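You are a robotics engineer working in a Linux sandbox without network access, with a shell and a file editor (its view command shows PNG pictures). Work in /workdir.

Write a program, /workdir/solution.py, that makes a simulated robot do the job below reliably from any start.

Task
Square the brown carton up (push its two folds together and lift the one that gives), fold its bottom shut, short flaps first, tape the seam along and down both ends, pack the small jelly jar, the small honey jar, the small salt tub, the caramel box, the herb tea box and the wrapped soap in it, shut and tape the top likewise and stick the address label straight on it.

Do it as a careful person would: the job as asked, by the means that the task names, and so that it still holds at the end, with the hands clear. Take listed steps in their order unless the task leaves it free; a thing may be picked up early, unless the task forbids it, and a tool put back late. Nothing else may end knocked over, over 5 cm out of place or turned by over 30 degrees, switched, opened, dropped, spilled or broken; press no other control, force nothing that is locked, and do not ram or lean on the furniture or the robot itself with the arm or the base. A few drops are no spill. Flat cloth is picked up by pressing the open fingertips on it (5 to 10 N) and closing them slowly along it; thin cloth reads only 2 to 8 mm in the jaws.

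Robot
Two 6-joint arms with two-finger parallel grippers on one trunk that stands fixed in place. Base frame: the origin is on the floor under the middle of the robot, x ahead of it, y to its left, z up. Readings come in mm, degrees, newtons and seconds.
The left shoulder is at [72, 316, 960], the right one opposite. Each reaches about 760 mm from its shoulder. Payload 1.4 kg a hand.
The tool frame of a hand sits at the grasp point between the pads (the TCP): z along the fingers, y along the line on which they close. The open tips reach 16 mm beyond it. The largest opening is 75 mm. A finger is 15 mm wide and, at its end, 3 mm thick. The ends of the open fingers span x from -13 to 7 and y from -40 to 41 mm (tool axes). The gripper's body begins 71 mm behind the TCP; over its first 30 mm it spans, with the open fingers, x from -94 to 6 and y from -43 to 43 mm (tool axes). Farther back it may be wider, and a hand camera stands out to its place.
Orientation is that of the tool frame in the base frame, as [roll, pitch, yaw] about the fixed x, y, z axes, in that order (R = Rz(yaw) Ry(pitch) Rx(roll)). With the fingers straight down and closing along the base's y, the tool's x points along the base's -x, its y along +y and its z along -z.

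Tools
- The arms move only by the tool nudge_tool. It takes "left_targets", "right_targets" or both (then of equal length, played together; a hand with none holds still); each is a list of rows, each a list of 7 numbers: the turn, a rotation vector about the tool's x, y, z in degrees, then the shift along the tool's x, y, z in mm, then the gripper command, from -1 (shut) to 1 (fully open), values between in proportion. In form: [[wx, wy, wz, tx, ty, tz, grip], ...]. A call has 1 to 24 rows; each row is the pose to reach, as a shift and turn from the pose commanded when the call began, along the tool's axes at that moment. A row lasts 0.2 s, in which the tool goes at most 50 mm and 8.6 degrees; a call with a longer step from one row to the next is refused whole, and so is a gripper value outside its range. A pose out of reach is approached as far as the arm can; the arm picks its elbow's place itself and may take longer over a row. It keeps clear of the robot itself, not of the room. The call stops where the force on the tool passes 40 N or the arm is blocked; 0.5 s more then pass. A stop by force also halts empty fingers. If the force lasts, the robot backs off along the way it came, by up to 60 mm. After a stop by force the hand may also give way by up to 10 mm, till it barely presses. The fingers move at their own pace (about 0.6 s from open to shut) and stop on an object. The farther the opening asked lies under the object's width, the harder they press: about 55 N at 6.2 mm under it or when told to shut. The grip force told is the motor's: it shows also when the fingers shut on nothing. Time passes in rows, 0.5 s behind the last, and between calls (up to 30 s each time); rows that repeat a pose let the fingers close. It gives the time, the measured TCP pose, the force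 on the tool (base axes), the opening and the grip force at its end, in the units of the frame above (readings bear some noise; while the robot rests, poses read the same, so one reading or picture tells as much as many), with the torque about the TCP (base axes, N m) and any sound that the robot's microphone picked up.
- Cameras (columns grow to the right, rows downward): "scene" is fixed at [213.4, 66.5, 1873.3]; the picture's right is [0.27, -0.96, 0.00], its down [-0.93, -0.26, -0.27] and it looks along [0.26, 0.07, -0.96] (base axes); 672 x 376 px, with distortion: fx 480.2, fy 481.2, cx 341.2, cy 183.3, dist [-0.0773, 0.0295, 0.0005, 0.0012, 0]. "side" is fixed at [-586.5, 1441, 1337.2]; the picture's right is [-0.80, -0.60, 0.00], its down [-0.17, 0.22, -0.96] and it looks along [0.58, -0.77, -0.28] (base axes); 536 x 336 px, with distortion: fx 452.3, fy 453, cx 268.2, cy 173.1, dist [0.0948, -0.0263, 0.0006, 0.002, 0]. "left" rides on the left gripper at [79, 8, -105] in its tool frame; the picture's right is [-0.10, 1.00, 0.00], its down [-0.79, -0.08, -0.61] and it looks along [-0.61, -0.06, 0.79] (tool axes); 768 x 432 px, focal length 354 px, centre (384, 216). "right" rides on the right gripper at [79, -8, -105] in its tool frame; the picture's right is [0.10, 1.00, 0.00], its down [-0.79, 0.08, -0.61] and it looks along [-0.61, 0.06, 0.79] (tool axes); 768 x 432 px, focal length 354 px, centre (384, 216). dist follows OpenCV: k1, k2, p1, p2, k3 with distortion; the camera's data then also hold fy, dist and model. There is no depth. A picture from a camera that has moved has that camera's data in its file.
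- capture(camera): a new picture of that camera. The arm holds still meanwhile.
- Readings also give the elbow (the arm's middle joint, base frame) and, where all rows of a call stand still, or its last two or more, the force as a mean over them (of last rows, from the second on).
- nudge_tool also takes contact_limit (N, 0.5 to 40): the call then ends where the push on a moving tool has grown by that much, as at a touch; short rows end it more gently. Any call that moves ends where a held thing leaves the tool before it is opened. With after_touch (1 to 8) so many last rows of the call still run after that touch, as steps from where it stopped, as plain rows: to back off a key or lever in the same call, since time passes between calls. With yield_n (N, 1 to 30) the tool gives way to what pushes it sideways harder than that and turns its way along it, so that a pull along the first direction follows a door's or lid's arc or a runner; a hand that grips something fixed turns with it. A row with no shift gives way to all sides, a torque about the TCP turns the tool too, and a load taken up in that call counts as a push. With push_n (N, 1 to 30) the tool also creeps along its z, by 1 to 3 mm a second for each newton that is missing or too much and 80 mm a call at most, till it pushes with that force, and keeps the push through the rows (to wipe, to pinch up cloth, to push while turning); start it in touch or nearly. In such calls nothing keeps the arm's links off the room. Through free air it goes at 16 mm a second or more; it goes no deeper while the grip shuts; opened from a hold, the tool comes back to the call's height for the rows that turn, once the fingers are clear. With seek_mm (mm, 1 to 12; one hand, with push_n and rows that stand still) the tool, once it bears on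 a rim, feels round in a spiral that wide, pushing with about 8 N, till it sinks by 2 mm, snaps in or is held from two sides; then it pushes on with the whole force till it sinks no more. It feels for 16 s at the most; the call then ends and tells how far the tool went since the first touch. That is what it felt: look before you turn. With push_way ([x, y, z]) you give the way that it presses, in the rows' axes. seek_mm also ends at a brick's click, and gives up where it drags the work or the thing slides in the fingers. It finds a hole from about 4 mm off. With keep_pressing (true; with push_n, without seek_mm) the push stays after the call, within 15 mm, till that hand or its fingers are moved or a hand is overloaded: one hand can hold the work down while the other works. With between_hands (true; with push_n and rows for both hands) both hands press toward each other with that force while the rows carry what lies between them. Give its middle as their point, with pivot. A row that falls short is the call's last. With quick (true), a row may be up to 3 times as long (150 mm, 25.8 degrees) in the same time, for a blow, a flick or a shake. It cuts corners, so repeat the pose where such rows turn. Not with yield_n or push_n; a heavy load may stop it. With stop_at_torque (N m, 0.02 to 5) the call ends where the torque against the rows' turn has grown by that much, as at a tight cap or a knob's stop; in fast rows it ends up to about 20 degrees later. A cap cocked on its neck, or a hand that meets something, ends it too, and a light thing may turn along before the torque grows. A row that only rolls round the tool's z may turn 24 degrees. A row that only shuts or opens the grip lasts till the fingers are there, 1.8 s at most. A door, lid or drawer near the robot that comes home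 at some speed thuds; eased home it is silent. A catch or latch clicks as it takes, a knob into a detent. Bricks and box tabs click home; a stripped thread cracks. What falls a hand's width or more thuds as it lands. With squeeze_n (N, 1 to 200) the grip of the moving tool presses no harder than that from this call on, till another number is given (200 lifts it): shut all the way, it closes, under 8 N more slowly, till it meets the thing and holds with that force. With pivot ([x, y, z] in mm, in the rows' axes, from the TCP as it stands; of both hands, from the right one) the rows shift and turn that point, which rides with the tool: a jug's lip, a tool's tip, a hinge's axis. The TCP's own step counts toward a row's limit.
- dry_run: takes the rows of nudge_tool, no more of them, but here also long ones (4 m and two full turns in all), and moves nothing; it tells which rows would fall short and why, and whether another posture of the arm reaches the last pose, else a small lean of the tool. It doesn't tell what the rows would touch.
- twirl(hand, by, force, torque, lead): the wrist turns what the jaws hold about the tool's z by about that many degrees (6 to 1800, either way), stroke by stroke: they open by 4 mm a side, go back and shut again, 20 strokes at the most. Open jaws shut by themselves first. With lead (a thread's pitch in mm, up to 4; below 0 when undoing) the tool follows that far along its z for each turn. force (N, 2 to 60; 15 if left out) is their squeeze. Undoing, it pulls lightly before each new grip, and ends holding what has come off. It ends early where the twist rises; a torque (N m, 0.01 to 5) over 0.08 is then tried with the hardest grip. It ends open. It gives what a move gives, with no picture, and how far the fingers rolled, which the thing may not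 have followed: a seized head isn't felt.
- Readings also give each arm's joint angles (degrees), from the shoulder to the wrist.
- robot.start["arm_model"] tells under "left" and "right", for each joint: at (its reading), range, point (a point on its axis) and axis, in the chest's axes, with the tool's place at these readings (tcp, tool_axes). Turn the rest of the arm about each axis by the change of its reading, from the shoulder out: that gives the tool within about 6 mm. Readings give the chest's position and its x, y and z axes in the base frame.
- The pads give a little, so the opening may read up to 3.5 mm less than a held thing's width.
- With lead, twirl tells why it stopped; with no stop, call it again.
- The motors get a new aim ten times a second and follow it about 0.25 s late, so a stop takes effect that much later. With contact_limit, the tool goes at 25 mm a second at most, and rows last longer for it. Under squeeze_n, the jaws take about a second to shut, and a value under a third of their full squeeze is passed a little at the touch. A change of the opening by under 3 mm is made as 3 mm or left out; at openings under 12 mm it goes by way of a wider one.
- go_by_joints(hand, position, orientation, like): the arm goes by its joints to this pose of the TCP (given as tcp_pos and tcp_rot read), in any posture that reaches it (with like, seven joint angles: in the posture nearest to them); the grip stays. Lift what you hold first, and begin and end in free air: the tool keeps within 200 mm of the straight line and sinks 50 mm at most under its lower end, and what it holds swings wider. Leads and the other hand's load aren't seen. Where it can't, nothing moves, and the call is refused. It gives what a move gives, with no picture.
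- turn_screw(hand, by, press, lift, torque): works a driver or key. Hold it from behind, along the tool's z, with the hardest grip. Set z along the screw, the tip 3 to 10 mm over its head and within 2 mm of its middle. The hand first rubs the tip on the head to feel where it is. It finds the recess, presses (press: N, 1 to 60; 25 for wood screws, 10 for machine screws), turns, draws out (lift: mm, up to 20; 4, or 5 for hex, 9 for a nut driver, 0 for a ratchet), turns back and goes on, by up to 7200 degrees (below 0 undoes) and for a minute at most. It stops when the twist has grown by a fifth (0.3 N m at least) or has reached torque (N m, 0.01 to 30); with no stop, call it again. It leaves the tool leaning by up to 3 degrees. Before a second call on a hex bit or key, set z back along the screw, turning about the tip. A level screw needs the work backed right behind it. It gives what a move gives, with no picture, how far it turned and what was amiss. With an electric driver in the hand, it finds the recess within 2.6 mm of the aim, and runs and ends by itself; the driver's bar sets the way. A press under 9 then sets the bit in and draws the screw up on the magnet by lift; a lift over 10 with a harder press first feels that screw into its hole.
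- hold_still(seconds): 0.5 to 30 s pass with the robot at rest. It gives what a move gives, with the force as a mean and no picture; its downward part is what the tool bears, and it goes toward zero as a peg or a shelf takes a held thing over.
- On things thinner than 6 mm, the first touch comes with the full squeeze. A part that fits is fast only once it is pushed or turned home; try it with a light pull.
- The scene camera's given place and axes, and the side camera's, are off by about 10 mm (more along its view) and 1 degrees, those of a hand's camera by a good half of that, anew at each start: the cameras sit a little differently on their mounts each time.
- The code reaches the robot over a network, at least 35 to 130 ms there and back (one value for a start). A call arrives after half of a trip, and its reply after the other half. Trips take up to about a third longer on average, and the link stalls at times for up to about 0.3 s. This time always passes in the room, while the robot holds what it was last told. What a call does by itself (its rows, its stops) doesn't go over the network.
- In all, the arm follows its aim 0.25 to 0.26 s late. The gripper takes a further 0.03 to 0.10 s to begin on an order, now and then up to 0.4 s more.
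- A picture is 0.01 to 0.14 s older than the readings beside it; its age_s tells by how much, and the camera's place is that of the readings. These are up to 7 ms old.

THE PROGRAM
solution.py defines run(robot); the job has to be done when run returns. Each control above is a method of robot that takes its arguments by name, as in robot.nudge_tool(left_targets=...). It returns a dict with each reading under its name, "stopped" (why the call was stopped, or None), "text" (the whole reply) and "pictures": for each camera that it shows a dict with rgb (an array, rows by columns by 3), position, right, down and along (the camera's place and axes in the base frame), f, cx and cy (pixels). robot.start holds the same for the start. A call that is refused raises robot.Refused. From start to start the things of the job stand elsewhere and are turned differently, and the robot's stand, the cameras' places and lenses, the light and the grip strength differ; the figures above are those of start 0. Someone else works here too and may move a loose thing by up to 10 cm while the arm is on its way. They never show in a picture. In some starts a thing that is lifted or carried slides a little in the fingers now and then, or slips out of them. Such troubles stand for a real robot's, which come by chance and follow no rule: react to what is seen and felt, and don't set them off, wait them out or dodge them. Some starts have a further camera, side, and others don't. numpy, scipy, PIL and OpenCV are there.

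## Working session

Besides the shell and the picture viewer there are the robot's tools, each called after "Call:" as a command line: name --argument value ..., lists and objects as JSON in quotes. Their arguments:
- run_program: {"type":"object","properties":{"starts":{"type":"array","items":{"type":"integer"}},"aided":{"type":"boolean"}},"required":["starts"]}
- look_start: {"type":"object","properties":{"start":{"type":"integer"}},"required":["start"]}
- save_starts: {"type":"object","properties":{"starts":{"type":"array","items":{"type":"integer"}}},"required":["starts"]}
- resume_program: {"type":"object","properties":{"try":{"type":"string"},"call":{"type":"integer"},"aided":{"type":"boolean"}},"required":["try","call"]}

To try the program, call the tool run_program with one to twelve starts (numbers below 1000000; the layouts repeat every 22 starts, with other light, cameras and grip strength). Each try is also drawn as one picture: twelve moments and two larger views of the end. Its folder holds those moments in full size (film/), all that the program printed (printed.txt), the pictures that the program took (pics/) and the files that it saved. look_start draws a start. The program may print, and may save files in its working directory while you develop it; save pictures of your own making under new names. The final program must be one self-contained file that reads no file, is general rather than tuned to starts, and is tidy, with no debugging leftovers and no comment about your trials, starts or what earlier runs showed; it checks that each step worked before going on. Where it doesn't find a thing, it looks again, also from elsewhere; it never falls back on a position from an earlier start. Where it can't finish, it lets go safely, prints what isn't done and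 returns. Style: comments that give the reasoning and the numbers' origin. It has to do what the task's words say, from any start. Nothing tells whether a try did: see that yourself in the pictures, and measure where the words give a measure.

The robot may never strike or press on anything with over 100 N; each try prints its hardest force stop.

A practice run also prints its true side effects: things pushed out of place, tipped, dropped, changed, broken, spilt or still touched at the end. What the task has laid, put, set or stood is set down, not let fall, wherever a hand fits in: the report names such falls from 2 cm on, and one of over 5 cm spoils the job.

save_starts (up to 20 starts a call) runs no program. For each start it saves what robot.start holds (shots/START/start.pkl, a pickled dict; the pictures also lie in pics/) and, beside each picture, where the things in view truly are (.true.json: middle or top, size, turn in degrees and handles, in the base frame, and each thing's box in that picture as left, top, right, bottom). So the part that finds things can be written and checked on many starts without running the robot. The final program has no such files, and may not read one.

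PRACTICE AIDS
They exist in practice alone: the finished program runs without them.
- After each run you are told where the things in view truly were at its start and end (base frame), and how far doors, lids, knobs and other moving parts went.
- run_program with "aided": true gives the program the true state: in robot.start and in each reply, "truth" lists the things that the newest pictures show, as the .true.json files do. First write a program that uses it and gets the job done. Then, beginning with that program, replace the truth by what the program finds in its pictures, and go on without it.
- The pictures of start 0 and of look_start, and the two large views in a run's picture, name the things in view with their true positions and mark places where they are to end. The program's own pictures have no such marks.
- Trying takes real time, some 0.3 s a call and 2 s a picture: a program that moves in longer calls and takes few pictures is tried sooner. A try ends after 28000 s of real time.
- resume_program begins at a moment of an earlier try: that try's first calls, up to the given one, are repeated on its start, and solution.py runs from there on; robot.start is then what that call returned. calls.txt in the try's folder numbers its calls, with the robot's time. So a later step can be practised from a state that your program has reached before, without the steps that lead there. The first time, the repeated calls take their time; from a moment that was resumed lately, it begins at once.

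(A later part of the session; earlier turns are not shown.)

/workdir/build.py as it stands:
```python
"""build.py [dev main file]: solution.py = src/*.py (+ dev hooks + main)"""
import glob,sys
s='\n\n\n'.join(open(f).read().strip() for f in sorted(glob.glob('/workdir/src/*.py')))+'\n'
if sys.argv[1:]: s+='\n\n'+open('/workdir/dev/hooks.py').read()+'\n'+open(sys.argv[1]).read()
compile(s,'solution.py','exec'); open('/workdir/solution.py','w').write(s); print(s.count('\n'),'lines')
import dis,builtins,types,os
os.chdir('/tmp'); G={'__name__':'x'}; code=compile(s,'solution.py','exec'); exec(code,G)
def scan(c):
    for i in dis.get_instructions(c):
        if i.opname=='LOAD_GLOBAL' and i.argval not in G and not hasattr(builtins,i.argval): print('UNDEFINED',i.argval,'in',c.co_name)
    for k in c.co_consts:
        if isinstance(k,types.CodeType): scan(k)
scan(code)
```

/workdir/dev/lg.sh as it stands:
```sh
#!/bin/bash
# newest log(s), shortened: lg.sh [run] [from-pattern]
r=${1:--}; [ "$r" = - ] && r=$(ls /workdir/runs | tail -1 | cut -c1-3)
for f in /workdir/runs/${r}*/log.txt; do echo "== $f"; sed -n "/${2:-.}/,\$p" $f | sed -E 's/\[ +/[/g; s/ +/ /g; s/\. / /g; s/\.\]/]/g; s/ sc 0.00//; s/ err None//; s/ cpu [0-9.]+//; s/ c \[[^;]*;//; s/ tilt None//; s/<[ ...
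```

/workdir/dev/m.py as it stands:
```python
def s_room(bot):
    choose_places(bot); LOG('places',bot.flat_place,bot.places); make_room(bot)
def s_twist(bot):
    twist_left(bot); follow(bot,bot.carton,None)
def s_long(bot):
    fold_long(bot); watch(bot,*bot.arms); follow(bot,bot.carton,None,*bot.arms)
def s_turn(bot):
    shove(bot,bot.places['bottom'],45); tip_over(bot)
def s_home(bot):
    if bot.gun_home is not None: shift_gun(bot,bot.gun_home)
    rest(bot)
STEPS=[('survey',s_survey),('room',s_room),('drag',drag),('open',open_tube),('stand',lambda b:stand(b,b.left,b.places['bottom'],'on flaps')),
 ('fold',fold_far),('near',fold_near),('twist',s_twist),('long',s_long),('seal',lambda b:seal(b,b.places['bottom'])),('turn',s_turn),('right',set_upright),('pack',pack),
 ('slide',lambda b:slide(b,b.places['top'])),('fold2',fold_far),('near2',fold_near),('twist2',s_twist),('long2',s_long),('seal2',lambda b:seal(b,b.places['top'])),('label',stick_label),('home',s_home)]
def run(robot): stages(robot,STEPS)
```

```bash
cd /workdir; dev/lg.sh - 'lift'
```

```text
== /workdir/runs/093_start1/log.txt
#657 t885 lift | l [434 30 868] e[-1 -1 -3] f[-0.3 0.6 -0.3] g14 | r [546 -30 854] e[-1 -1 -3] f[-0.5 -0.4 1.8] g0
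 LABEL 0 [512.0, -12.0, 826.0] [1 31 -1] -1 0 [824.0, 827.0] 
#660 t887 rub_label | r [542 -112 848] e[-1 -1 -4] f[-0.2 -0.4 2.6] g0
#661 t888 rub_label | r [540 -112 830] e[-3 0 3] f[0.6 0.1 -19.9] g0
#662 t890 rub_label | l [559 -34 849] e[1 1 4] f[0.4 -0.7 -0.8] g0
#663 t893 rub_label | l [460 15 841] e[-1 -2 -4] f[-4.3 3.9 4.1] g0
#664 t894 rub_label | l [564 -22 846] e[-1 -1 1] f[-1.4 1 1.1] g0
#665 t898 rub_label | l [466 31 841] e[-2 1 -4] f[-3 2.6 2.8] g0
#666 t899 rub_label | l [550 -47 849] e[-1 1 4] f[3.1 -2.9 -3.6] g0
#667 t903 rub_label | l [455 5 842] e[1 1 -3] f[-2.7 2.2 2.8] g0
#668 t904 rub_label | l [573 -7 849] e[1 0 4] f[0.5 -0.6 -0.7] g0
#669 t907 rub_label | l [474 43 843] e[-1 -1 -2] f[-3.2 3 4 ] g0
#670 t909 rub_label | l [544 -61 846] e[-1 1 1] f[1.4 -1.4 -2.4] g0
#671 t912 rub_label | l [450 -9 843] e[3 0 -2] f[-2.7 2.4 2.6] g0
#672 t914 lift | l [448 -9 882] e[1 0 -3] f[-2.5 2.4 2.8] g0 | r [540 -113 858] e[-3 -1 -9] f[-1 -1.2 4.9] g0
#673 t918 go | l [307 233 987] e[1 0 0] f[-1.1 0.7 3.5] g75
#674 t921 go | r [306 -233 987] e[0 0 1] f[-0 -0.4 -0.4] g75
 LABEL 0 [512.0, -12.0, 825.0] [1 31 -2] -1 0 [824.0, 825.0] 
 saw carton [499 -41 -28 91 82 87 88 88] moved 2 sup 0.77/370 sc 0.54 fb=90 bt=90 ft=90 rt=90 bw=90 lw=90 rw=90
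 label True 1.0 [9.4 30.8 -0.1]
CKPT end call 683 t 921
```

```bash
cd /workdir; python3 build.py dev/m.py; cat > dev/sm.sh <<'E'
#!/bin/bash
# summary of a run: last stage, failure, oddities
for f in /workdir/runs/${1}*/log.txt; do d=$(dirname $f); echo "== $(basename $d) $(grep CKPT $f | tail -1 | cut -d' ' -f2,4,6) $(grep FAILED $f | cut -c1-150)"; grep -E '^ *(tape|label|!)' $f | sed -E 's/ +/ /g' | cut -c1-100 | head -${2:-6}; done
E
chmod +x dev/sm.sh
```

```text
2611 lines
```

Call:
run_program --starts '[0,2,3,4,5,6,7,8,9,10,11,12]' --aided true

```text
start 0: the program ran to its end; ended at 216 s after 158 calls; force stops 0; side effects: parcel left bottom is still touched; parcel right bottom is still touched; parcel back bottom is still touched; picture: runs/094_start0/film.png
truly, at the start (base frame, mm): brown carton middle [485.0, 175.0, 722.0], turned -90.0 degrees; small jelly jar middle [340.0, 425.0, 751.0], turned -107.0 degrees; brown carton inside top [440.0, 175.0, 798.0], turned -90.0 degrees; small honey jar middle [504.0, 555.0, 751.0], turned -140.0 degrees; small salt tub middle [410.0, 564.0, 750.0], turned 30.0 degrees; caramel box middle [331.0, -255.0, 750.0], turned 83.0 degrees; herb tea box middle [400.0, -237.0, 752.0], turned -87.0 degrees; wrapped soap middle [400.0, -404.0, 737.0], turned -46.0 degrees; address label middle [555.0, 435.0, 795.0], turned -90.0 degrees; brown carton back bottom flap middle [396.0, 25.0, 731.0], turned to 0.0 degrees (shut 90.0, open 0.0); brown carton back wall middle [485.0, 25.0, 731.0], turned to 178.0 degrees (shut 90.0, open 0.0); brown carton front bottom flap middle [396.0, 175.0, 722.0], turned to 0.0 degrees (shut 90.0, open 0.0); brown carton left bottom flap middle [400.0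, 210.0, 728.0], turned to 0.0 degrees (shut 90.0, open 0.0); brown carton back top flap middle [574.0, 25.0, 731.0], turned to 0.0 degrees (shut 90.0, open 0.0); brown carton left wall middle [485.0, 210.0, 728.0], turned to 2.0 degrees (shut 90.0, open 0.0); brown carton front top flap middle [574.0, 175.0, 722.0], turned to 0.0 degrees (shut 90.0, open 0.0)
truly, at the end (base frame, mm): brown carton middle [416.0, -88.0, 846.0], turned -24.0 degrees; small jelly jar middle [340.0, 425.0, 751.0], turned -107.0 degrees; brown carton inside top [448.0, -18.0, 891.0], turned -24.0 degrees; small honey jar middle [504.0, 555.0, 751.0], turned -140.0 degrees; small salt tub middle [410.0, 564.0, 750.0], turned 30.0 degrees; caramel box middle [331.0, -255.0, 750.0], turned 83.0 degrees; herb tea box middle [439.0, -287.0, 752.0], turned -87.0 degrees; wrapped soap middle [400.0, -404.0, 737.0], turned -46.0 degrees; address label middle [555.0, 435.0, 795.0], turned -90.0 degrees; brown carton right bottom flap middle [520.0, -49.0, 881.0], turned to 108.0 degrees (shut 90.0, open 0.0); brown carton left bottom flap middle [383.0, 9.0, 894.0], turned to 88.3 degrees (shut 90.0, open 0.0); brown carton back bottom flap middle [485.0, 49.0, 935.0], turned to -0.3 degrees (shut 90.0, open 0.0); brown carton right wall middle [553.0, -66.0, 846.0], turned to 87.4 degrees (shut 90.0, open 0.0); brown carton front bottom flap middle [416.0, -89.0, 935.0], turned to -1.0 degrees (shut 90.0, open 0.0); brown carton left wall middle [349.0, 27.0, 846.0], turned to 87.4 degrees (shut 90.0, open 0.0); brown carton back wall middle [485.0, 49.0, 846.0], turned to 92.6 degrees (shut 90.0, open 0.0)
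truly, parts that move: brown carton back bottom flap turns from 90 (shut) to 0 (open) degrees: 0 at the start, -1.5 to 0.1 on the way, -0.3 at the end; brown carton back wall turns from 90 (shut) to 0 (open) degrees: 178 at the start, 45 to 178 on the way, 92.6 at the end; brown carton front bottom flap turns from 90 (shut) to 0 (open) degrees: 0 at the start, -1 to 0.9 on the way, -1 at the end; brown carton left bottom flap turns from 90 (shut) to 0 (open) degrees: 0 at the start, -4.6 to 88.3 on the way, 88.3 at the end; brown carton back top flap turns from 90 (shut) to 0 (open) degrees: 0 at the start, 0 to 0 on the way, -0 at the end; brown carton left wall turns from 90 (shut) to 0 (open) degrees: 2 at the start, 2 to 135 on the way, 87.4 at the end; brown carton front top flap turns from 90 (shut) to 0 (open) degrees: 0 at the start, 0 to 0 on the way, 0 at the end; brown carton left top flap turns from 90 (shut) to 0 (open) degrees: 0 at the start, 0 to 0.4 on the way, 0.4 at the end
FAILED near Failed('the short flaps did not fold')

start 2: the program ran to its end; ended at 173 s after 113 calls; force stops 0; side effects: none; picture: runs/094_start2/film.png
truly, at the start (base frame, mm): brown carton middle [505.0, 40.0, 722.0], turned -76.0 degrees; small jelly jar middle [498.0, 254.0, 751.0], turned -110.0 degrees; brown carton inside top [462.0, 29.0, 798.0], turned -76.0 degrees; small honey jar middle [542.0, 456.0, 751.0], turned -111.0 degrees; small salt tub middle [417.0, 254.0, 750.0], turned -90.0 degrees; caramel box middle [398.0, -213.0, 750.0], turned 176.0 degrees; herb tea box middle [437.0, -357.0, 752.0], turned 25.0 degrees; wrapped soap middle [412.0, -453.0, 737.0], turned -157.0 degrees; address label middle [698.0, 325.0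, 795.0], turned -122.0 degrees; brown carton back bottom flap middle [456.0, -127.0, 731.0], turned to 0.0 degrees (shut 90.0, open 0.0); brown carton front bottom flap middle [419.0, 18.0, 722.0], turned to 0.0 degrees (shut 90.0, open 0.0); brown carton left bottom flap middle [414.0, 53.0, 728.0], turned to 0.0 degrees (shut 90.0, open 0.0); brown carton left wall middle [496.0, 74.0, 728.0], turned to 2.0 degrees (shut 90.0, open 0.0); brown carton back wall middle [542.0, -105.0, 731.0], turned to 178.0 degrees (shut 90.0, open 0.0); brown carton left top flap middle [578.0, 96.0, 728.0], turned to 0.0 degrees (shut 90.0, open 0.0); brown carton front top flap middle [591.0, 63.0, 722.0], turned to 0.0 degrees (shut 90.0, open 0.0)
truly, at the end (base frame, mm): brown carton middle [494.0, 15.0, 722.0], turned -91.0 degrees; small jelly jar middle [503.0, 349.0, 751.0], turned -110.0 degrees; brown carton inside top [449.0, 15.0, 798.0], turned -91.0 degrees; small honey jar middle [542.0, 456.0, 751.0], turned -111.0 degrees; small salt tub middle [427.0, 454.0, 750.0], turned -91.0 degrees; caramel box middle [426.0, -562.0, 750.0], turned 176.0 degrees; herb tea box middle [437.0, -357.0, 752.0], turned 25.0 degrees; wrapped soap middle [412.0, -453.0, 737.0], turned -157.0 degrees; address label middle [698.0, 325.0, 795.0], turned -122.0 degrees; brown carton left wall middle [494.0, 50.0, 728.0], turned to 2.0 degrees (shut 90.0, open 0.0); brown carton back bottom flap middle [402.0, -134.0, 731.0], turned to 0.0 degrees (shut 90.0, open 0.0); brown carton back wall middle [491.0, -135.0, 731.0], turned to 178.0 degrees (shut 90.0, open 0.0); brown carton left bottom flap middle [409.0, 51.0, 728.0], turned to 0.0 degrees (shut 90.0, open 0.0); brown carton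 front bottom flap middle [405.0, 16.0, 722.0], turned to 0.0 degrees (shut 90.0, open 0.0); brown carton left top flap middle [579.0, 48.0, 728.0], turned to 0.0 degrees (shut 90.0, open 0.0); brown carton front top flap middle [583.0, 13.0, 722.0], turned to 0.0 degrees (shut 90.0, open 0.0)
truly, parts that move: brown carton back bottom flap turns from 90 (shut) to 0 (open) degrees: 0 at the start, 0 to 0 on the way, 0 at the end; brown carton front bottom flap turns from 90 (shut) to 0 (open) degrees: 0 at the start, 0 to 0 on the way, 0 at the end; brown carton left bottom flap turns from 90 (shut) to 0 (open) degrees: 0 at the start, 0 to 0 on the way, 0 at the end; brown carton left wall turns from 90 (shut) to 0 (open) degrees: 2 at the start, 2 to 2 on the way, 2 at the end; brown carton back wall turns from 90 (shut) to 0 (open) degrees: 178 at the start, 178 to 178 on the way, 178 at the end; brown carton left top flap turns from 90 (shut) to 0 (open) degrees: 0 at the start, 0 to 0 on the way, 0 at the end; brown carton front top flap turns from 90 (shut) to 0 (open) degrees: 0 at the start, 0 to 0 on the way, 0 at the end; brown carton right bottom flap turns from 90 (shut) to 0 (open) degrees: -0 at the start, -0 to -0 on the way, -0 at the end
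FAILED drag Failed('the flat carton could not be slid into reach')

start 3: the program ran to its end; ended at 359 s after 275 calls; force stops 0; side effects: parcel back bottom is still touched; parcel front bottom is still touched; parcel gun is still touched; picture: runs/094_start3/film.png
truly, at the start (base frame, mm): brown carton middle [364.0, 57.0, 722.0], turned -78.0 degrees; small jelly jar middle [370.0, 397.0, 751.0], turned -86.0 degrees; brown carton inside top [320.0, 47.0, 798.0], turned -78.0 degrees; small honey jar middle [318.0, 269.0, 751.0], turned -157.0 degrees; small salt tub middle [610.0, 220.0, 750.0], turned 178.0 degrees; caramel box middle [320.0, -263.0, 750.0], turned -111.0 degrees; herb tea box middle [301.0, -369.0, 752.0], turned -13.0 degrees; wrapped soap middle [303.0, -492.0, 737.0], turned 139.0 degrees; address label middle [504.0, 385.0, 795.0], turned -78.0 degrees; brown carton back bottom flap middle [309.0, -109.0, 731.0], turned to 0.0 degrees (shut 90.0, open 0.0); brown carton back wall middle [396.0, -90.0, 731.0], turned to 178.0 degrees (shut 90.0, open 0.0); brown carton left wall middle [356.0, 91.0, 728.0], turned to 2.0 degrees (shut 90.0, open 0.0); brown carton left top flap middle [439.0, 109.0, 728.0], turned to 0.0 degrees (shut 90.0, open 0.0); brown carton left bottom flap middle [273.0, 73.0, 728.0], turned to 0.0 degrees (shut 90.0, open 0.0); brown carton front top flap middle [451.0, 76.0, 722.0], turned to 0.0 degrees (shut 90.0, open 0.0); brown carton front bottom flap middle [277.0, 38.0, 722.0], turned to 0.0 degrees (shut 90.0, open 0.0)
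truly, at the end (base frame, mm): brown carton middle [418.0, -86.0, 846.0], turned -24.0 degrees; small jelly jar middle [370.0, 397.0, 751.0], turned -86.0 degrees; brown carton inside top [449.0, -16.0, 891.0], turned -24.0 degrees; small honey jar middle [363.0, 290.0, 751.0], turned -158.0 degrees; small salt tub middle [440.0, 532.0, 750.0], turned 179.0 degrees; caramel box middle [410.0, -546.0, 750.0], turned -110.0 degrees; herb tea box middle [301.0, -369.0, 752.0], turned -13.0 degrees; wrapped soap middle [303.0, -492.0, 737.0], turned 139.0 degrees; address label middle [504.0, 385.0, 795.0], turned -78.0 degrees; brown carton left bottom flap middle [384.0, 11.0, 893.0], turned to 90.0 degrees (shut 90.0, open 0.0); brown carton left wall middle [350.0, 28.0, 846.0], turned to 87.5 degrees (shut 90.0, open 0.0); red tape gun middle [568.0, -75.0, 1081.0], turned -12.0 degrees; brown carton front bottom flap middle [434.0, -51.0, 897.0], turned to 90.3 degrees (shut 90.0, open 0.0); brown carton back bottom flap middle [471.0, 17.0, 897.0], turned to 90.3 degrees (shut 90.0, open 0.0); brown carton back wall middle [486.0, 52.0, 846.0], turned to 92.5 degrees (shut 90.0, open 0.0); brown carton left top flap middle [350.0, 28.0, 761.0], turned to 0.2 degrees (shut 90.0, open 0.0)
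truly, parts that move: brown carton back bottom flap turns from 90 (shut) to 0 (open) degrees: 0 at the start, -1.4 to 90.3 on the way, 90.3 at the end; brown carton back wall turns from 90 (shut) to 0 (open) degrees: 178 at the start, 45 to 178 on the way, 92.5 at the end; brown carton left wall turns from 90 (shut) to 0 (open) degrees: 2 at the start, 2 to 135 on the way, 87.5 at the end; brown carton left top flap turns from 90 (shut) to 0 (open) degrees: 0 at the start, 0 to 0.2 on the way, 0.2 at the end; brown carton left bottom flap turns from 90 (shut) to 0 (open) degrees: 0 at the start, -3.7 to 119.3 on the way, 90 at the end; brown carton front top flap turns from 90 (shut) to 0 (open) degrees: 0 at the start, 0 to 1.8 on the way, 0.8 at the end; brown carton front bottom flap turns from 90 (shut) to 0 (open) degrees: 0 at the start, 0 to 90.3 on the way, 90.3 at the end; brown carton right bottom flap turns from 90 (shut) to 0 (open) degrees: -0 at the start, -0 to 119 on the way, 90 at the end
FAILED seal Failed('the tape did not take')

start 4: the program ran to its end; ended at 350 s after 267 calls; force stops 0; side effects: parcel back bottom is still touched; parcel front bottom is still touched; parcel gun is still touched; picture: runs/094_start4/film.png
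truly, at the start (base frame, mm): brown carton middle [474.0, 34.0, 722.0], turned -113.0 degrees; small jelly jar middle [358.0, 284.0, 751.0], turned -172.0 degrees; brown carton inside top [433.0, 52.0, 798.0], turned -113.0 degrees; small honey jar middle [567.0, 372.0, 751.0], turned -87.0 degrees; small salt tub middle [332.0, 403.0, 750.0], turned 77.0 degrees; caramel box middle [315.0, -237.0, 750.0], turned -46.0 degrees; herb tea box middle [315.0, -417.0, 752.0], turned 110.0 degrees; wrapped soap middle [310.0, -554.0, 737.0], turned -158.0 degrees; address label middle [563.0, 261.0, 795.0], turned -111.0 degrees; brown carton back bottom flap middle [333.0, -69.0, 731.0], turned to 0.0 degrees (shut 90.0, open 0.0); brown carton right bottom flap middle [323.0, -103.0, 724.0], turned to -0.0 degrees (shut 90.0, open 0.0); brown carton back wall middle [415.0, -104.0, 731.0], turned to 178.0 degrees (shut 90.0, open 0.0); brown carton left bottom flap middle [409.0, 100.0, 728.0], turned to 0.0 degrees (shut 90.0, open 0.0); brown carton front bottom flap middle [392.0, 69.0, 722.0], turned to 0.0 degrees (shut 90.0, open 0.0); brown carton back top flap middle [496.0, -139.0, 731.0], turned to 0.0 degrees (shut 90.0, open 0.0); brown carton left wall middle [487.0, 66.0, 728.0], turned to 2.0 degrees (shut 90.0, open 0.0)
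truly, at the end (base frame, mm): brown carton middle [401.0, -84.0, 846.0], turned -30.0 degrees; small jelly jar middle [358.0, 284.0, 751.0], turned -172.0 degrees; small honey jar middle [567.0, 372.0, 751.0], turned -87.0 degrees; small salt tub middle [332.0, 403.0, 750.0], turned 77.0 degrees; caramel box middle [423.0, -418.0, 750.0], turned -54.0 degrees; herb tea box middle [315.0, -417.0, 752.0], turned 110.0 degrees; wrapped soap middle [310.0, -554.0, 737.0], turned -158.0 degrees; address label middle [563.0, 261.0, 795.0], turned -111.0 degrees; brown carton left bottom flap middle [377.0, 20.0, 893.0], turned to 89.7 degrees (shut 90.0, open 0.0); brown carton front bottom flap middle [421.0, -51.0, 897.0], turned to 90.0 degrees (shut 90.0, open 0.0); brown carton back bottom flap middle [461.0, 16.0, 897.0], turned to 90.0 degrees (shut 90.0, open 0.0); red tape gun middle [568.0, -76.0, 1057.0], turned -42.0 degrees; brown carton left wall middle [344.0, 39.0, 846.0], turned to 89.7 degrees (shut 90.0, open 0.0); brown carton back wall middle [480.0, 49.0, 846.0], turned to 90.3 degrees (shut 90.0, open 0.0); brown carton right bottom flap middle [504.0, -55.0, 893.0], turned to 89.7 degrees (shut 90.0, open 0.0); brown carton left top flap middle [345.0, 39.0, 762.0], turned to 0.6 degrees (shut 90.0, open 0.0)
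truly, parts that move: brown carton back bottom flap turns from 90 (shut) to 0 (open) degrees: 0 at the start, -1.4 to 90.3 on the way, 90 at the end; brown carton right bottom flap turns from 90 (shut) to 0 (open) degrees: -0 at the start, -0 to 118.7 on the way, 89.7 at the end; brown carton back wall turns from 90 (shut) to 0 (open) degrees: 178 at the start, 45 to 178 on the way, 90.3 at the end; brown carton left bottom flap turns from 90 (shut) to 0 (open) degrees: 0 at the start, -5 to 108.2 on the way, 89.7 at the end; brown carton front bottom flap turns from 90 (shut) to 0 (open) degrees: 0 at the start, -1 to 90.3 on the way, 90 at the end; brown carton back top flap turns from 90 (shut) to 0 (open) degrees: 0 at the start, 0 to 0 on the way, 0 at the end; brown carton left wall turns from 90 (shut) to 0 (open) degrees: 2 at the start, 2 to 135 on the way, 89.7 at the end; brown carton right wall turns from 90 (shut) to 0 (open) degrees: 2 at the start, 2 to 135 on the way, 89 at the end
FAILED seal Failed('the tape did not take')

start 5: the program ran to its end; ended at 467 s after 343 calls; force stops 0; side effects: none; picture: runs/094_start5/film.png
truly, at the start (base frame, mm): brown carton middle [375.0, 41.0, 722.0], turned -71.0 degrees; small jelly jar middle [425.0, 487.0, 751.0], turned -49.0 degrees; brown carton inside top [333.0, 26.0, 798.0], turned -71.0 degrees; small honey jar middle [332.0, 524.0, 751.0], turned 158.0 degrees; small salt tub middle [342.0, 341.0, 750.0], turned 165.0 degrees; caramel box middle [320.0, -279.0, 750.0], turned 98.0 degrees; herb tea box middle [358.0, -371.0, 752.0], turned -66.0 degrees; wrapped soap middle [341.0, -502.0, 737.0], turned -157.0 degrees; address label middle [467.0, 282.0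, 795.0], turned -115.0 degrees; brown carton back bottom flap middle [340.0, -130.0, 731.0], turned to 0.0 degrees (shut 90.0, open 0.0); brown carton front bottom flap middle [291.0, 12.0, 722.0], turned to 0.0 degrees (shut 90.0, open 0.0); brown carton left bottom flap middle [283.0, 46.0, 728.0], turned to 0.0 degrees (shut 90.0, open 0.0); brown carton back wall middle [424.0, -101.0, 731.0], turned to 178.0 degrees (shut 90.0, open 0.0); brown carton left wall middle [364.0, 74.0, 728.0], turned to 2.0 degrees (shut 90.0, open 0.0); label feeder middle [491.0, 270.0, 757.0], turned -115.0 degrees; brown carton back top flap middle [508.0, -72.0, 731.0], turned to 0.0 degrees (shut 90.0, open 0.0)
truly, at the end (base frame, mm): brown carton middle [390.0, -87.0, 846.0], turned -31.0 degrees; small jelly jar middle [425.0, 487.0, 751.0], turned -49.0 degrees; brown carton inside top [430.0, -21.0, 891.0], turned -31.0 degrees; small honey jar middle [332.0, 524.0, 751.0], turned 158.0 degrees; small salt tub middle [342.0, 341.0, 750.0], turned 165.0 degrees; caramel box middle [443.0, -562.0, 750.0], turned 98.0 degrees; herb tea box middle [322.0, -393.0, 752.0], turned -66.0 degrees; wrapped soap middle [341.0, -502.0, 737.0], turned -157.0 degrees; address label middle [467.0, 282.0, 795.0], turned -115.0 degrees; brown carton left bottom flap middle [369.0, 14.0, 893.0], turned to 90.0 degrees (shut 90.0, open 0.0); brown carton left wall middle [337.0, 35.0, 846.0], turned to 87.5 degrees (shut 90.0, open 0.0); brown carton back wall middle [475.0, 42.0, 846.0], turned to 92.5 degrees (shut 90.0, open 0.0); brown carton front bottom flap middle [410.0, -54.0, 897.0], turned to 90.3 degrees (shut 90.0, open 0.0); brown carton back bottom flap middle [455.0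, 9.0, 897.0], turned to 90.3 degrees (shut 90.0, open 0.0); brown carton left top flap middle [338.0, 35.0, 762.0], turned to 0.9 degrees (shut 90.0, open 0.0); brown carton back top flap middle [475.0, 41.0, 758.0], turned to 1.8 degrees (shut 90.0, open 0.0)
truly, parts that move: brown carton back bottom flap turns from 90 (shut) to 0 (open) degrees: 0 at the start, 0 to 90.3 on the way, 90.3 at the end; brown carton front bottom flap turns from 90 (shut) to 0 (open) degrees: 0 at the start, 0 to 90.3 on the way, 90.3 at the end; brown carton left bottom flap turns from 90 (shut) to 0 (open) degrees: 0 at the start, -3.6 to 108.3 on the way, 90 at the end; brown carton back wall turns from 90 (shut) to 0 (open) degrees: 178 at the start, 45 to 178 on the way, 92.5 at the end; brown carton left wall turns from 90 (shut) to 0 (open) degrees: 2 at the start, 2 to 135 on the way, 87.5 at the end; brown carton back top flap turns from 90 (shut) to 0 (open) degrees: 0 at the start, 0 to 1.8 on the way, 1.8 at the end; brown carton left top flap turns from 90 (shut) to 0 (open) degrees: 0 at the start, 0 to 0.9 on the way, 0.9 at the end; brown carton right bottom flap turns from 90 (shut) to 0 (open) degrees: -0 at the start, -0 to 121.7 on the way, 90 at the end
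FAILED turn Failed('the right arm was stopped on its way')

start 6: the program ran to its end; ended at 233 s after 179 calls; force stops 0; side effects: parcel front bottom is still touched; picture: runs/094_start6/film.png
truly, at the start (base frame, mm): brown carton middle [421.0, 178.0, 722.0], turned -93.0 degrees; small jelly jar middle [363.0, 373.0, 751.0], turned -87.0 degrees; brown carton inside top [377.0, 181.0, 798.0], turned -93.0 degrees; small honey jar middle [444.0, 340.0, 751.0], turned -15.0 degrees; small salt tub middle [410.0, 467.0, 750.0], turned 110.0 degrees; caramel box middle [422.0, -165.0, 750.0], turned 171.0 degrees; herb tea box middle [364.0, -297.0, 752.0], turned -58.0 degrees; wrapped soap middle [390.0, -438.0, 737.0], turned 161.0 degrees; address label middle [622.0, 353.0, 795.0], turned -63.0 degrees; brown carton left bottom flap middle [338.0, 218.0, 728.0], turned to 0.0 degrees (shut 90.0, open 0.0); brown carton left wall middle [423.0, 214.0, 728.0], turned to 2.0 degrees (shut 90.0, open 0.0); brown carton front bottom flap middle [332.0, 183.0, 722.0], turned to 0.0 degrees (shut 90.0, open 0.0); brown carton left top flap middle [508.0, 209.0, 728.0], turned to 0.0 degrees (shut 90.0, open 0.0); brown carton front top flap middle [510.0, 174.0, 722.0], turned to 0.0 degrees (shut 90.0, open 0.0); red tape gun middle [632.0, -326.0, 749.0], turned 33.0 degrees; brown carton back bottom flap middle [325.0, 33.0, 731.0], turned to 0.0 degrees (shut 90.0, open 0.0)
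truly, at the end (base frame, mm): brown carton middle [423.0, -87.0, 846.0], turned -17.0 degrees; small jelly jar middle [363.0, 373.0, 751.0], turned -87.0 degrees; brown carton inside top [445.0, -13.0, 891.0], turned -17.0 degrees; small honey jar middle [444.0, 340.0, 751.0], turned -15.0 degrees; small salt tub middle [410.0, 467.0, 750.0], turned 110.0 degrees; caramel box middle [474.0, -335.0, 750.0], turned 172.0 degrees; herb tea box middle [364.0, -297.0, 752.0], turned -58.0 degrees; wrapped soap middle [390.0, -438.0, 737.0], turned 161.0 degrees; address label middle [622.0, 353.0, 795.0], turned -63.0 degrees; brown carton front bottom flap middle [434.0, -50.0, 897.0], turned to 90.3 degrees (shut 90.0, open 0.0); brown carton right bottom flap middle [519.0, -34.0, 893.0], turned to 90.0 degrees (shut 90.0, open 0.0); brown carton back bottom flap middle [468.0, 42.0, 931.0], turned to 26.7 degrees (shut 90.0, open 0.0); brown carton left bottom flap middle [377.0, 5.0, 893.0], turned to 90.0 degrees (shut 90.0, open 0.0); brown carton right wall middle [555.0, -46.0, 846.0], turned to 87.5 degrees (shut 90.0, open 0.0); brown carton back wall middle [473.0, 59.0, 846.0], turned to 92.5 degrees (shut 90.0, open 0.0); brown carton left wall middle [341.0, 18.0, 846.0], turned to 87.5 degrees (shut 90.0, open 0.0)
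truly, parts that move: brown carton left bottom flap turns from 90 (shut) to 0 (open) degrees: 0 at the start, -3.1 to 134.9 on the way, 90 at the end; brown carton left wall turns from 90 (shut) to 0 (open) degrees: 2 at the start, 2 to 135 on the way, 87.5 at the end; brown carton front bottom flap turns from 90 (shut) to 0 (open) degrees: 0 at the start, -1 to 90.3 on the way, 90.3 at the end; brown carton left top flap turns from 90 (shut) to 0 (open) degrees: 0 at the start, 0 to 0.8 on the way, 0.8 at the end; brown carton front top flap turns from 90 (shut) to 0 (open) degrees: 0 at the start, 0 to 0 on the way, 0 at the end; brown carton back bottom flap turns from 90 (shut) to 0 (open) degrees: 0 at the start, -1.4 to 54.9 on the way, 26.7 at the end; brown carton back wall turns from 90 (shut) to 0 (open) degrees: 178 at the start, 45 to 178 on the way, 92.5 at the end; brown carton right bottom flap turns from 90 (shut) to 0 (open) degrees: -0 at the start, -0 to 115.6 on the way, 90 at the end
FAILED long Failed('the left arm was stopped on its way')

start 7: the program ran to its end; ended at 328 s after 241 calls; force stops 0; side effects: parcel back bottom is still touched; parcel front bottom is still touched; parcel gun is still touched; picture: runs/094_start7/film.png
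truly, at the start (base frame, mm): brown carton middle [544.0, 194.0, 722.0], turned -102.0 degrees; small jelly jar middle [590.0, 434.0, 751.0], turned 161.0 degrees; brown carton inside top [500.0, 203.0, 798.0], turned -102.0 degrees; small honey jar middle [643.0, 581.0, 751.0], turned 26.0 degrees; small salt tub middle [486.0, 562.0, 750.0], turned 170.0 degrees; caramel box middle [494.0, -109.0, 750.0], turned 178.0 degrees; herb tea box middle [486.0, -194.0, 752.0], turned -64.0 degrees; wrapped soap middle [491.0, -340.0, 737.0], turned 48.0 degrees; address label middle [747.0, 434.0, 795.0], turned -96.0 degrees; brown carton left bottom flap middle [468.0, 245.0, 728.0], turned to 0.0 degrees (shut 90.0, open 0.0); brown carton front bottom flap middle [457.0, 212.0, 722.0], turned to 0.0 degrees (shut 90.0, open 0.0); brown carton left wall middle [551.0, 228.0, 728.0], turned to 2.0 degrees (shut 90.0, open 0.0); brown carton back bottom flap middle [427.0, 65.0, 731.0], turned to 0.0 degrees (shut 90.0, open 0.0); brown carton right bottom flap middle [423.0, 30.0, 724.0], turned to -0.0 degrees (shut 90.0, open 0.0); brown carton back wall middle [514.0, 47.0, 731.0], turned to 178.0 degrees (shut 90.0, open 0.0); red tape gun middle [700.0, -235.0, 749.0], turned 46.0 degrees
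truly, at the end (base frame, mm): brown carton middle [452.0, -93.0, 846.0], turned -26.0 degrees; small jelly jar middle [590.0, 434.0, 751.0], turned 161.0 degrees; brown carton inside top [486.0, -25.0, 891.0], turned -26.0 degrees; small honey jar middle [643.0, 581.0, 751.0], turned 26.0 degrees; small salt tub middle [486.0, 562.0, 750.0], turned 170.0 degrees; caramel box middle [441.0, -245.0, 750.0], turned -167.0 degrees; herb tea box middle [456.0, -461.0, 752.0], turned -64.0 degrees; wrapped soap middle [491.0, -340.0, 737.0], turned 48.0 degrees; address label middle [747.0, 434.0, 795.0], turned -96.0 degrees; brown carton left bottom flap middle [422.0, 5.0, 893.0], turned to 90.0 degrees (shut 90.0, open 0.0); brown carton left wall middle [389.0, 24.0, 846.0], turned to 87.5 degrees (shut 90.0, open 0.0); brown carton front bottom flap middle [469.0, -59.0, 897.0], turned to 90.3 degrees (shut 90.0, open 0.0); red tape gun middle [606.0, -89.0, 1061.0], turned -27.0 degrees; brown carton back bottom flap middle [509.0, 7.0, 897.0], turned to 90.3 degrees (shut 90.0, open 0.0); brown carton back wall middle [526.0, 41.0, 846.0], turned to 92.6 degrees (shut 90.0, open 0.0); brown carton right bottom flap middle [556.0, -57.0, 893.0], turned to 90.0 degrees (shut 90.0, open 0.0)
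truly, parts that move: brown carton left bottom flap turns from 90 (shut) to 0 (open) degrees: 0 at the start, -5.1 to 112.8 on the way, 90 at the end; brown carton front bottom flap turns from 90 (shut) to 0 (open) degrees: 0 at the start, -0.6 to 90.3 on the way, 90.3 at the end; brown carton left wall turns from 90 (shut) to 0 (open) degrees: 2 at the start, 2 to 135 on the way, 87.5 at the end; brown carton back bottom flap turns from 90 (shut) to 0 (open) degrees: 0 at the start, -1.4 to 90.3 on the way, 90.3 at the end; brown carton right bottom flap turns from 90 (shut) to 0 (open) degrees: -0 at the start, -0 to 117.1 on the way, 90 at the end; brown carton back wall turns from 90 (shut) to 0 (open) degrees: 178 at the start, 45 to 178 on the way, 92.6 at the end; brown carton right wall turns from 90 (shut) to 0 (open) degrees: 2 at the start, 2 to 135 on the way, 87.7 at the end; brown carton left top flap turns from 90 (shut) to 0 (open) degrees: 0 at the start, 0 to 0.6 on the way, 0.6 at the end
FAILED seal Failed('the right hand cannot reach [619. -95. 841.]')

start 8: the program ran to its end; ended at 275 s after 200 calls; force stops 0; side effects: parcel back is still touched; parcel back bottom is still touched; parcel left bottom is still touched; picture: runs/094_start8/film.png
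truly, at the start (base frame, mm): brown carton middle [430.0, 125.0, 722.0], turned -61.0 degrees; small jelly jar middle [352.0, 292.0, 751.0], turned 175.0 degrees; brown carton inside top [390.0, 104.0, 798.0], turned -61.0 degrees; small honey jar middle [559.0, 305.0, 751.0], turned 135.0 degrees; small salt tub middle [415.0, 390.0, 750.0], turned -33.0 degrees; caramel box middle [382.0, -146.0, 750.0], turned 130.0 degrees; herb tea box middle [357.0, -278.0, 752.0], turned 31.0 degrees; wrapped soap middle [398.0, -442.0, 737.0], turned 177.0 degrees; address label middle [578.0, 424.0, 795.0], turned -72.0 degrees; brown carton front bottom flap middle [352.0, 83.0, 722.0], turned to 0.0 degrees (shut 90.0, open 0.0); brown carton back bottom flap middle [423.0, -49.0, 731.0], turned to 0.0 degrees (shut 90.0, open 0.0); brown carton left bottom flap middle [338.0, 115.0, 728.0], turned to 0.0 degrees (shut 90.0, open 0.0); brown carton left wall middle [413.0, 156.0, 728.0], turned to 2.0 degrees (shut 90.0, open 0.0); brown carton back wall middle [501.0, -6.0, 731.0], turned to 178.0 degrees (shut 90.0, open 0.0); brown carton left top flap middle [487.0, 197.0, 728.0], turned to 0.0 degrees (shut 90.0, open 0.0); brown carton front top flap middle [507.0, 168.0, 722.0], turned to 0.0 degrees (shut 90.0, open 0.0)
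truly, at the end (base frame, mm): brown carton middle [328.0, -109.0, 861.0], turned -46.0 degrees; small jelly jar middle [352.0, 292.0, 751.0], turned 175.0 degrees; brown carton inside top [367.0, -64.0, 927.0], turned -46.0 degrees; small honey jar middle [559.0, 305.0, 751.0], turned 135.0 degrees; small salt tub middle [415.0, 390.0, 750.0], turned -33.0 degrees; caramel box middle [502.0, -505.0, 750.0], turned 115.0 degrees; herb tea box middle [352.0, -322.0, 752.0], turned 30.0 degrees; wrapped soap middle [398.0, -442.0, 737.0], turned 177.0 degrees; address label middle [578.0, 424.0, 795.0], turned -72.0 degrees; brown carton left bottom flap middle [316.0, -14.0, 924.0], turned to 88.7 degrees (shut 90.0, open 0.0); brown carton back bottom flap middle [403.0, -29.0, 989.0], turned to 15.8 degrees (shut 90.0, open 0.0); brown carton left wall middle [303.0, 22.0, 877.0], turned to 87.8 degrees (shut 90.0, open 0.0); brown carton back wall middle [434.0, -8.0, 909.0], turned to 92.2 degrees (shut 90.0, open 0.0); brown carton left top flap middle [326.0, 35.0, 796.0], turned to 0.7 degrees (shut 90.0, open 0.0); brown carton back top flap middle [457.0, 6.0, 824.0], turned to 1.4 degrees (shut 90.0, open 0.0); brown carton right bottom flap middle [420.0, -118.0, 937.0], turned to 87.0 degrees (shut 90.0, open 0.0)
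truly, parts that move: brown carton front bottom flap turns from 90 (shut) to 0 (open) degrees: 0 at the start, 0 to 0.6 on the way, 0.6 at the end; brown carton back bottom flap turns from 90 (shut) to 0 (open) degrees: 0 at the start, -1.4 to 54.4 on the way, 15.8 at the end; brown carton left bottom flap turns from 90 (shut) to 0 (open) degrees: 0 at the start, -4.3 to 106.8 on the way, 88.7 at the end; brown carton left wall turns from 90 (shut) to 0 (open) degrees: 2 at the start, 2 to 135 on the way, 87.8 at the end; brown carton back wall turns from 90 (shut) to 0 (open) degrees: 178 at the start, 45 to 178 on the way, 92.2 at the end; brown carton left top flap turns from 90 (shut) to 0 (open) degrees: 0 at the start, 0 to 0.8 on the way, 0.7 at the end; brown carton front top flap turns from 90 (shut) to 0 (open) degrees: 0 at the start, 0 to 0 on the way, 0 at the end; brown carton right bottom flap turns from 90 (shut) to 0 (open) degrees: -0 at the start, -0 to 118.2 on the way, 87 at the end
FAILED long Failed('the left hand cannot reach [  33. -546.  986.]')

start 9: the program ran to its end; ended at 91 s after 61 calls; force stops 0; side effects: none; picture: runs/094_start9/film.png
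truly, at the start (base frame, mm): brown carton middle [477.0, 170.0, 722.0], turned -54.0 degrees; small jelly jar middle [419.0, 429.0, 751.0], turned -41.0 degrees; brown carton inside top [441.0, 144.0, 798.0], turned -54.0 degrees; small honey jar middle [410.0, 520.0, 751.0], turned 40.0 degrees; small salt tub middle [551.0, 598.0, 750.0], turned -99.0 degrees; caramel box middle [364.0, 2.0, 750.0], turned -71.0 degrees; herb tea box middle [366.0, -135.0, 752.0], turned -157.0 degrees; wrapped soap middle [386.0, -399.0, 737.0], turned -124.0 degrees; address label middle [563.0, 470.0, 795.0], turned -73.0 degrees; brown carton front bottom flap middle [405.0, 119.0, 722.0], turned to 0.0 degrees (shut 90.0, open 0.0); brown carton left bottom flap middle [388.0, 149.0, 728.0], turned to 0.0 degrees (shut 90.0, open 0.0); brown carton back bottom flap middle [493.0, -3.0, 731.0], turned to 0.0 degrees (shut 90.0, open 0.0); brown carton right bottom flap middle [516.0, -29.0, 724.0], turned to -0.0 degrees (shut 90.0, open 0.0); brown carton left wall middle [457.0, 199.0, 728.0], turned to 2.0 degrees (shut 90.0, open 0.0); brown carton back wall middle [565.0, 49.0, 731.0], turned to 178.0 degrees (shut 90.0, open 0.0); brown carton left top flap middle [526.0, 249.0, 728.0], turned to 0.0 degrees (shut 90.0, open 0.0)
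truly, at the end (base frame, mm): brown carton middle [477.0, 170.0, 722.0], turned -54.0 degrees; small jelly jar middle [419.0, 429.0, 751.0], turned -41.0 degrees; brown carton inside top [441.0, 144.0, 798.0], turned -54.0 degrees; small honey jar middle [410.0, 520.0, 751.0], turned 40.0 degrees; small salt tub middle [551.0, 598.0, 750.0], turned -99.0 degrees; caramel box middle [364.0, 2.0, 750.0], turned -71.0 degrees; herb tea box middle [385.0, -250.0, 752.0], turned -154.0 degrees; wrapped soap middle [386.0, -399.0, 737.0], turned -124.0 degrees; address label middle [563.0, 470.0, 795.0], turned -73.0 degrees; brown carton left wall middle [457.0, 199.0, 728.0], turned to 2.0 degrees (shut 90.0, open 0.0); brown carton left bottom flap middle [388.0, 149.0, 728.0], turned to 0.0 degrees (shut 90.0, open 0.0); brown carton left top flap middle [526.0, 249.0, 728.0], turned to 0.0 degrees (shut 90.0, open 0.0); brown carton front bottom flap middle [405.0, 119.0, 722.0], turned to 0.0 degrees (shut 90.0, open 0.0); brown carton front top flap middle [549.0, 222.0, 722.0], turned to 0.0 degrees (shut 90.0, open 0.0); label feeder middle [588.0, 478.0, 757.0], turned -73.0 degrees; red tape gun middle [589.0, -163.0, 749.0], turned 58.0 degrees
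truly, parts that move: brown carton front bottom flap turns from 90 (shut) to 0 (open) degrees: 0 at the start, 0 to 0 on the way, 0 at the end; brown carton left bottom flap turns from 90 (shut) to 0 (open) degrees: 0 at the start, 0 to 0 on the way, 0 at the end; brown carton back bottom flap turns from 90 (shut) to 0 (open) degrees: 0 at the start, 0 to 0 on the way, 0 at the end; brown carton right bottom flap turns from 90 (shut) to 0 (open) degrees: -0 at the start, -0 to -0 on the way, -0 at the end; brown carton left wall turns from 90 (shut) to 0 (open) degrees: 2 at the start, 2 to 2 on the way, 2 at the end; brown carton back wall turns from 90 (shut) to 0 (open) degrees: 178 at the start, 178 to 178 on the way, 178 at the end; brown carton left top flap turns from 90 (shut) to 0 (open) degrees: 0 at the start, 0 to 0 on the way, 0 at the end; brown carton front top flap turns from 90 (shut) to 0 (open) degrees: 0 at the start, 0 to 0 on the way, 0 at the end
FAILED room Failed('the right hand cannot reach [811.  25. 835.]')

start 10: the program ran to its end; ended at 197 s after 128 calls; force stops 0; side effects: none; picture: runs/094_start10/film.png
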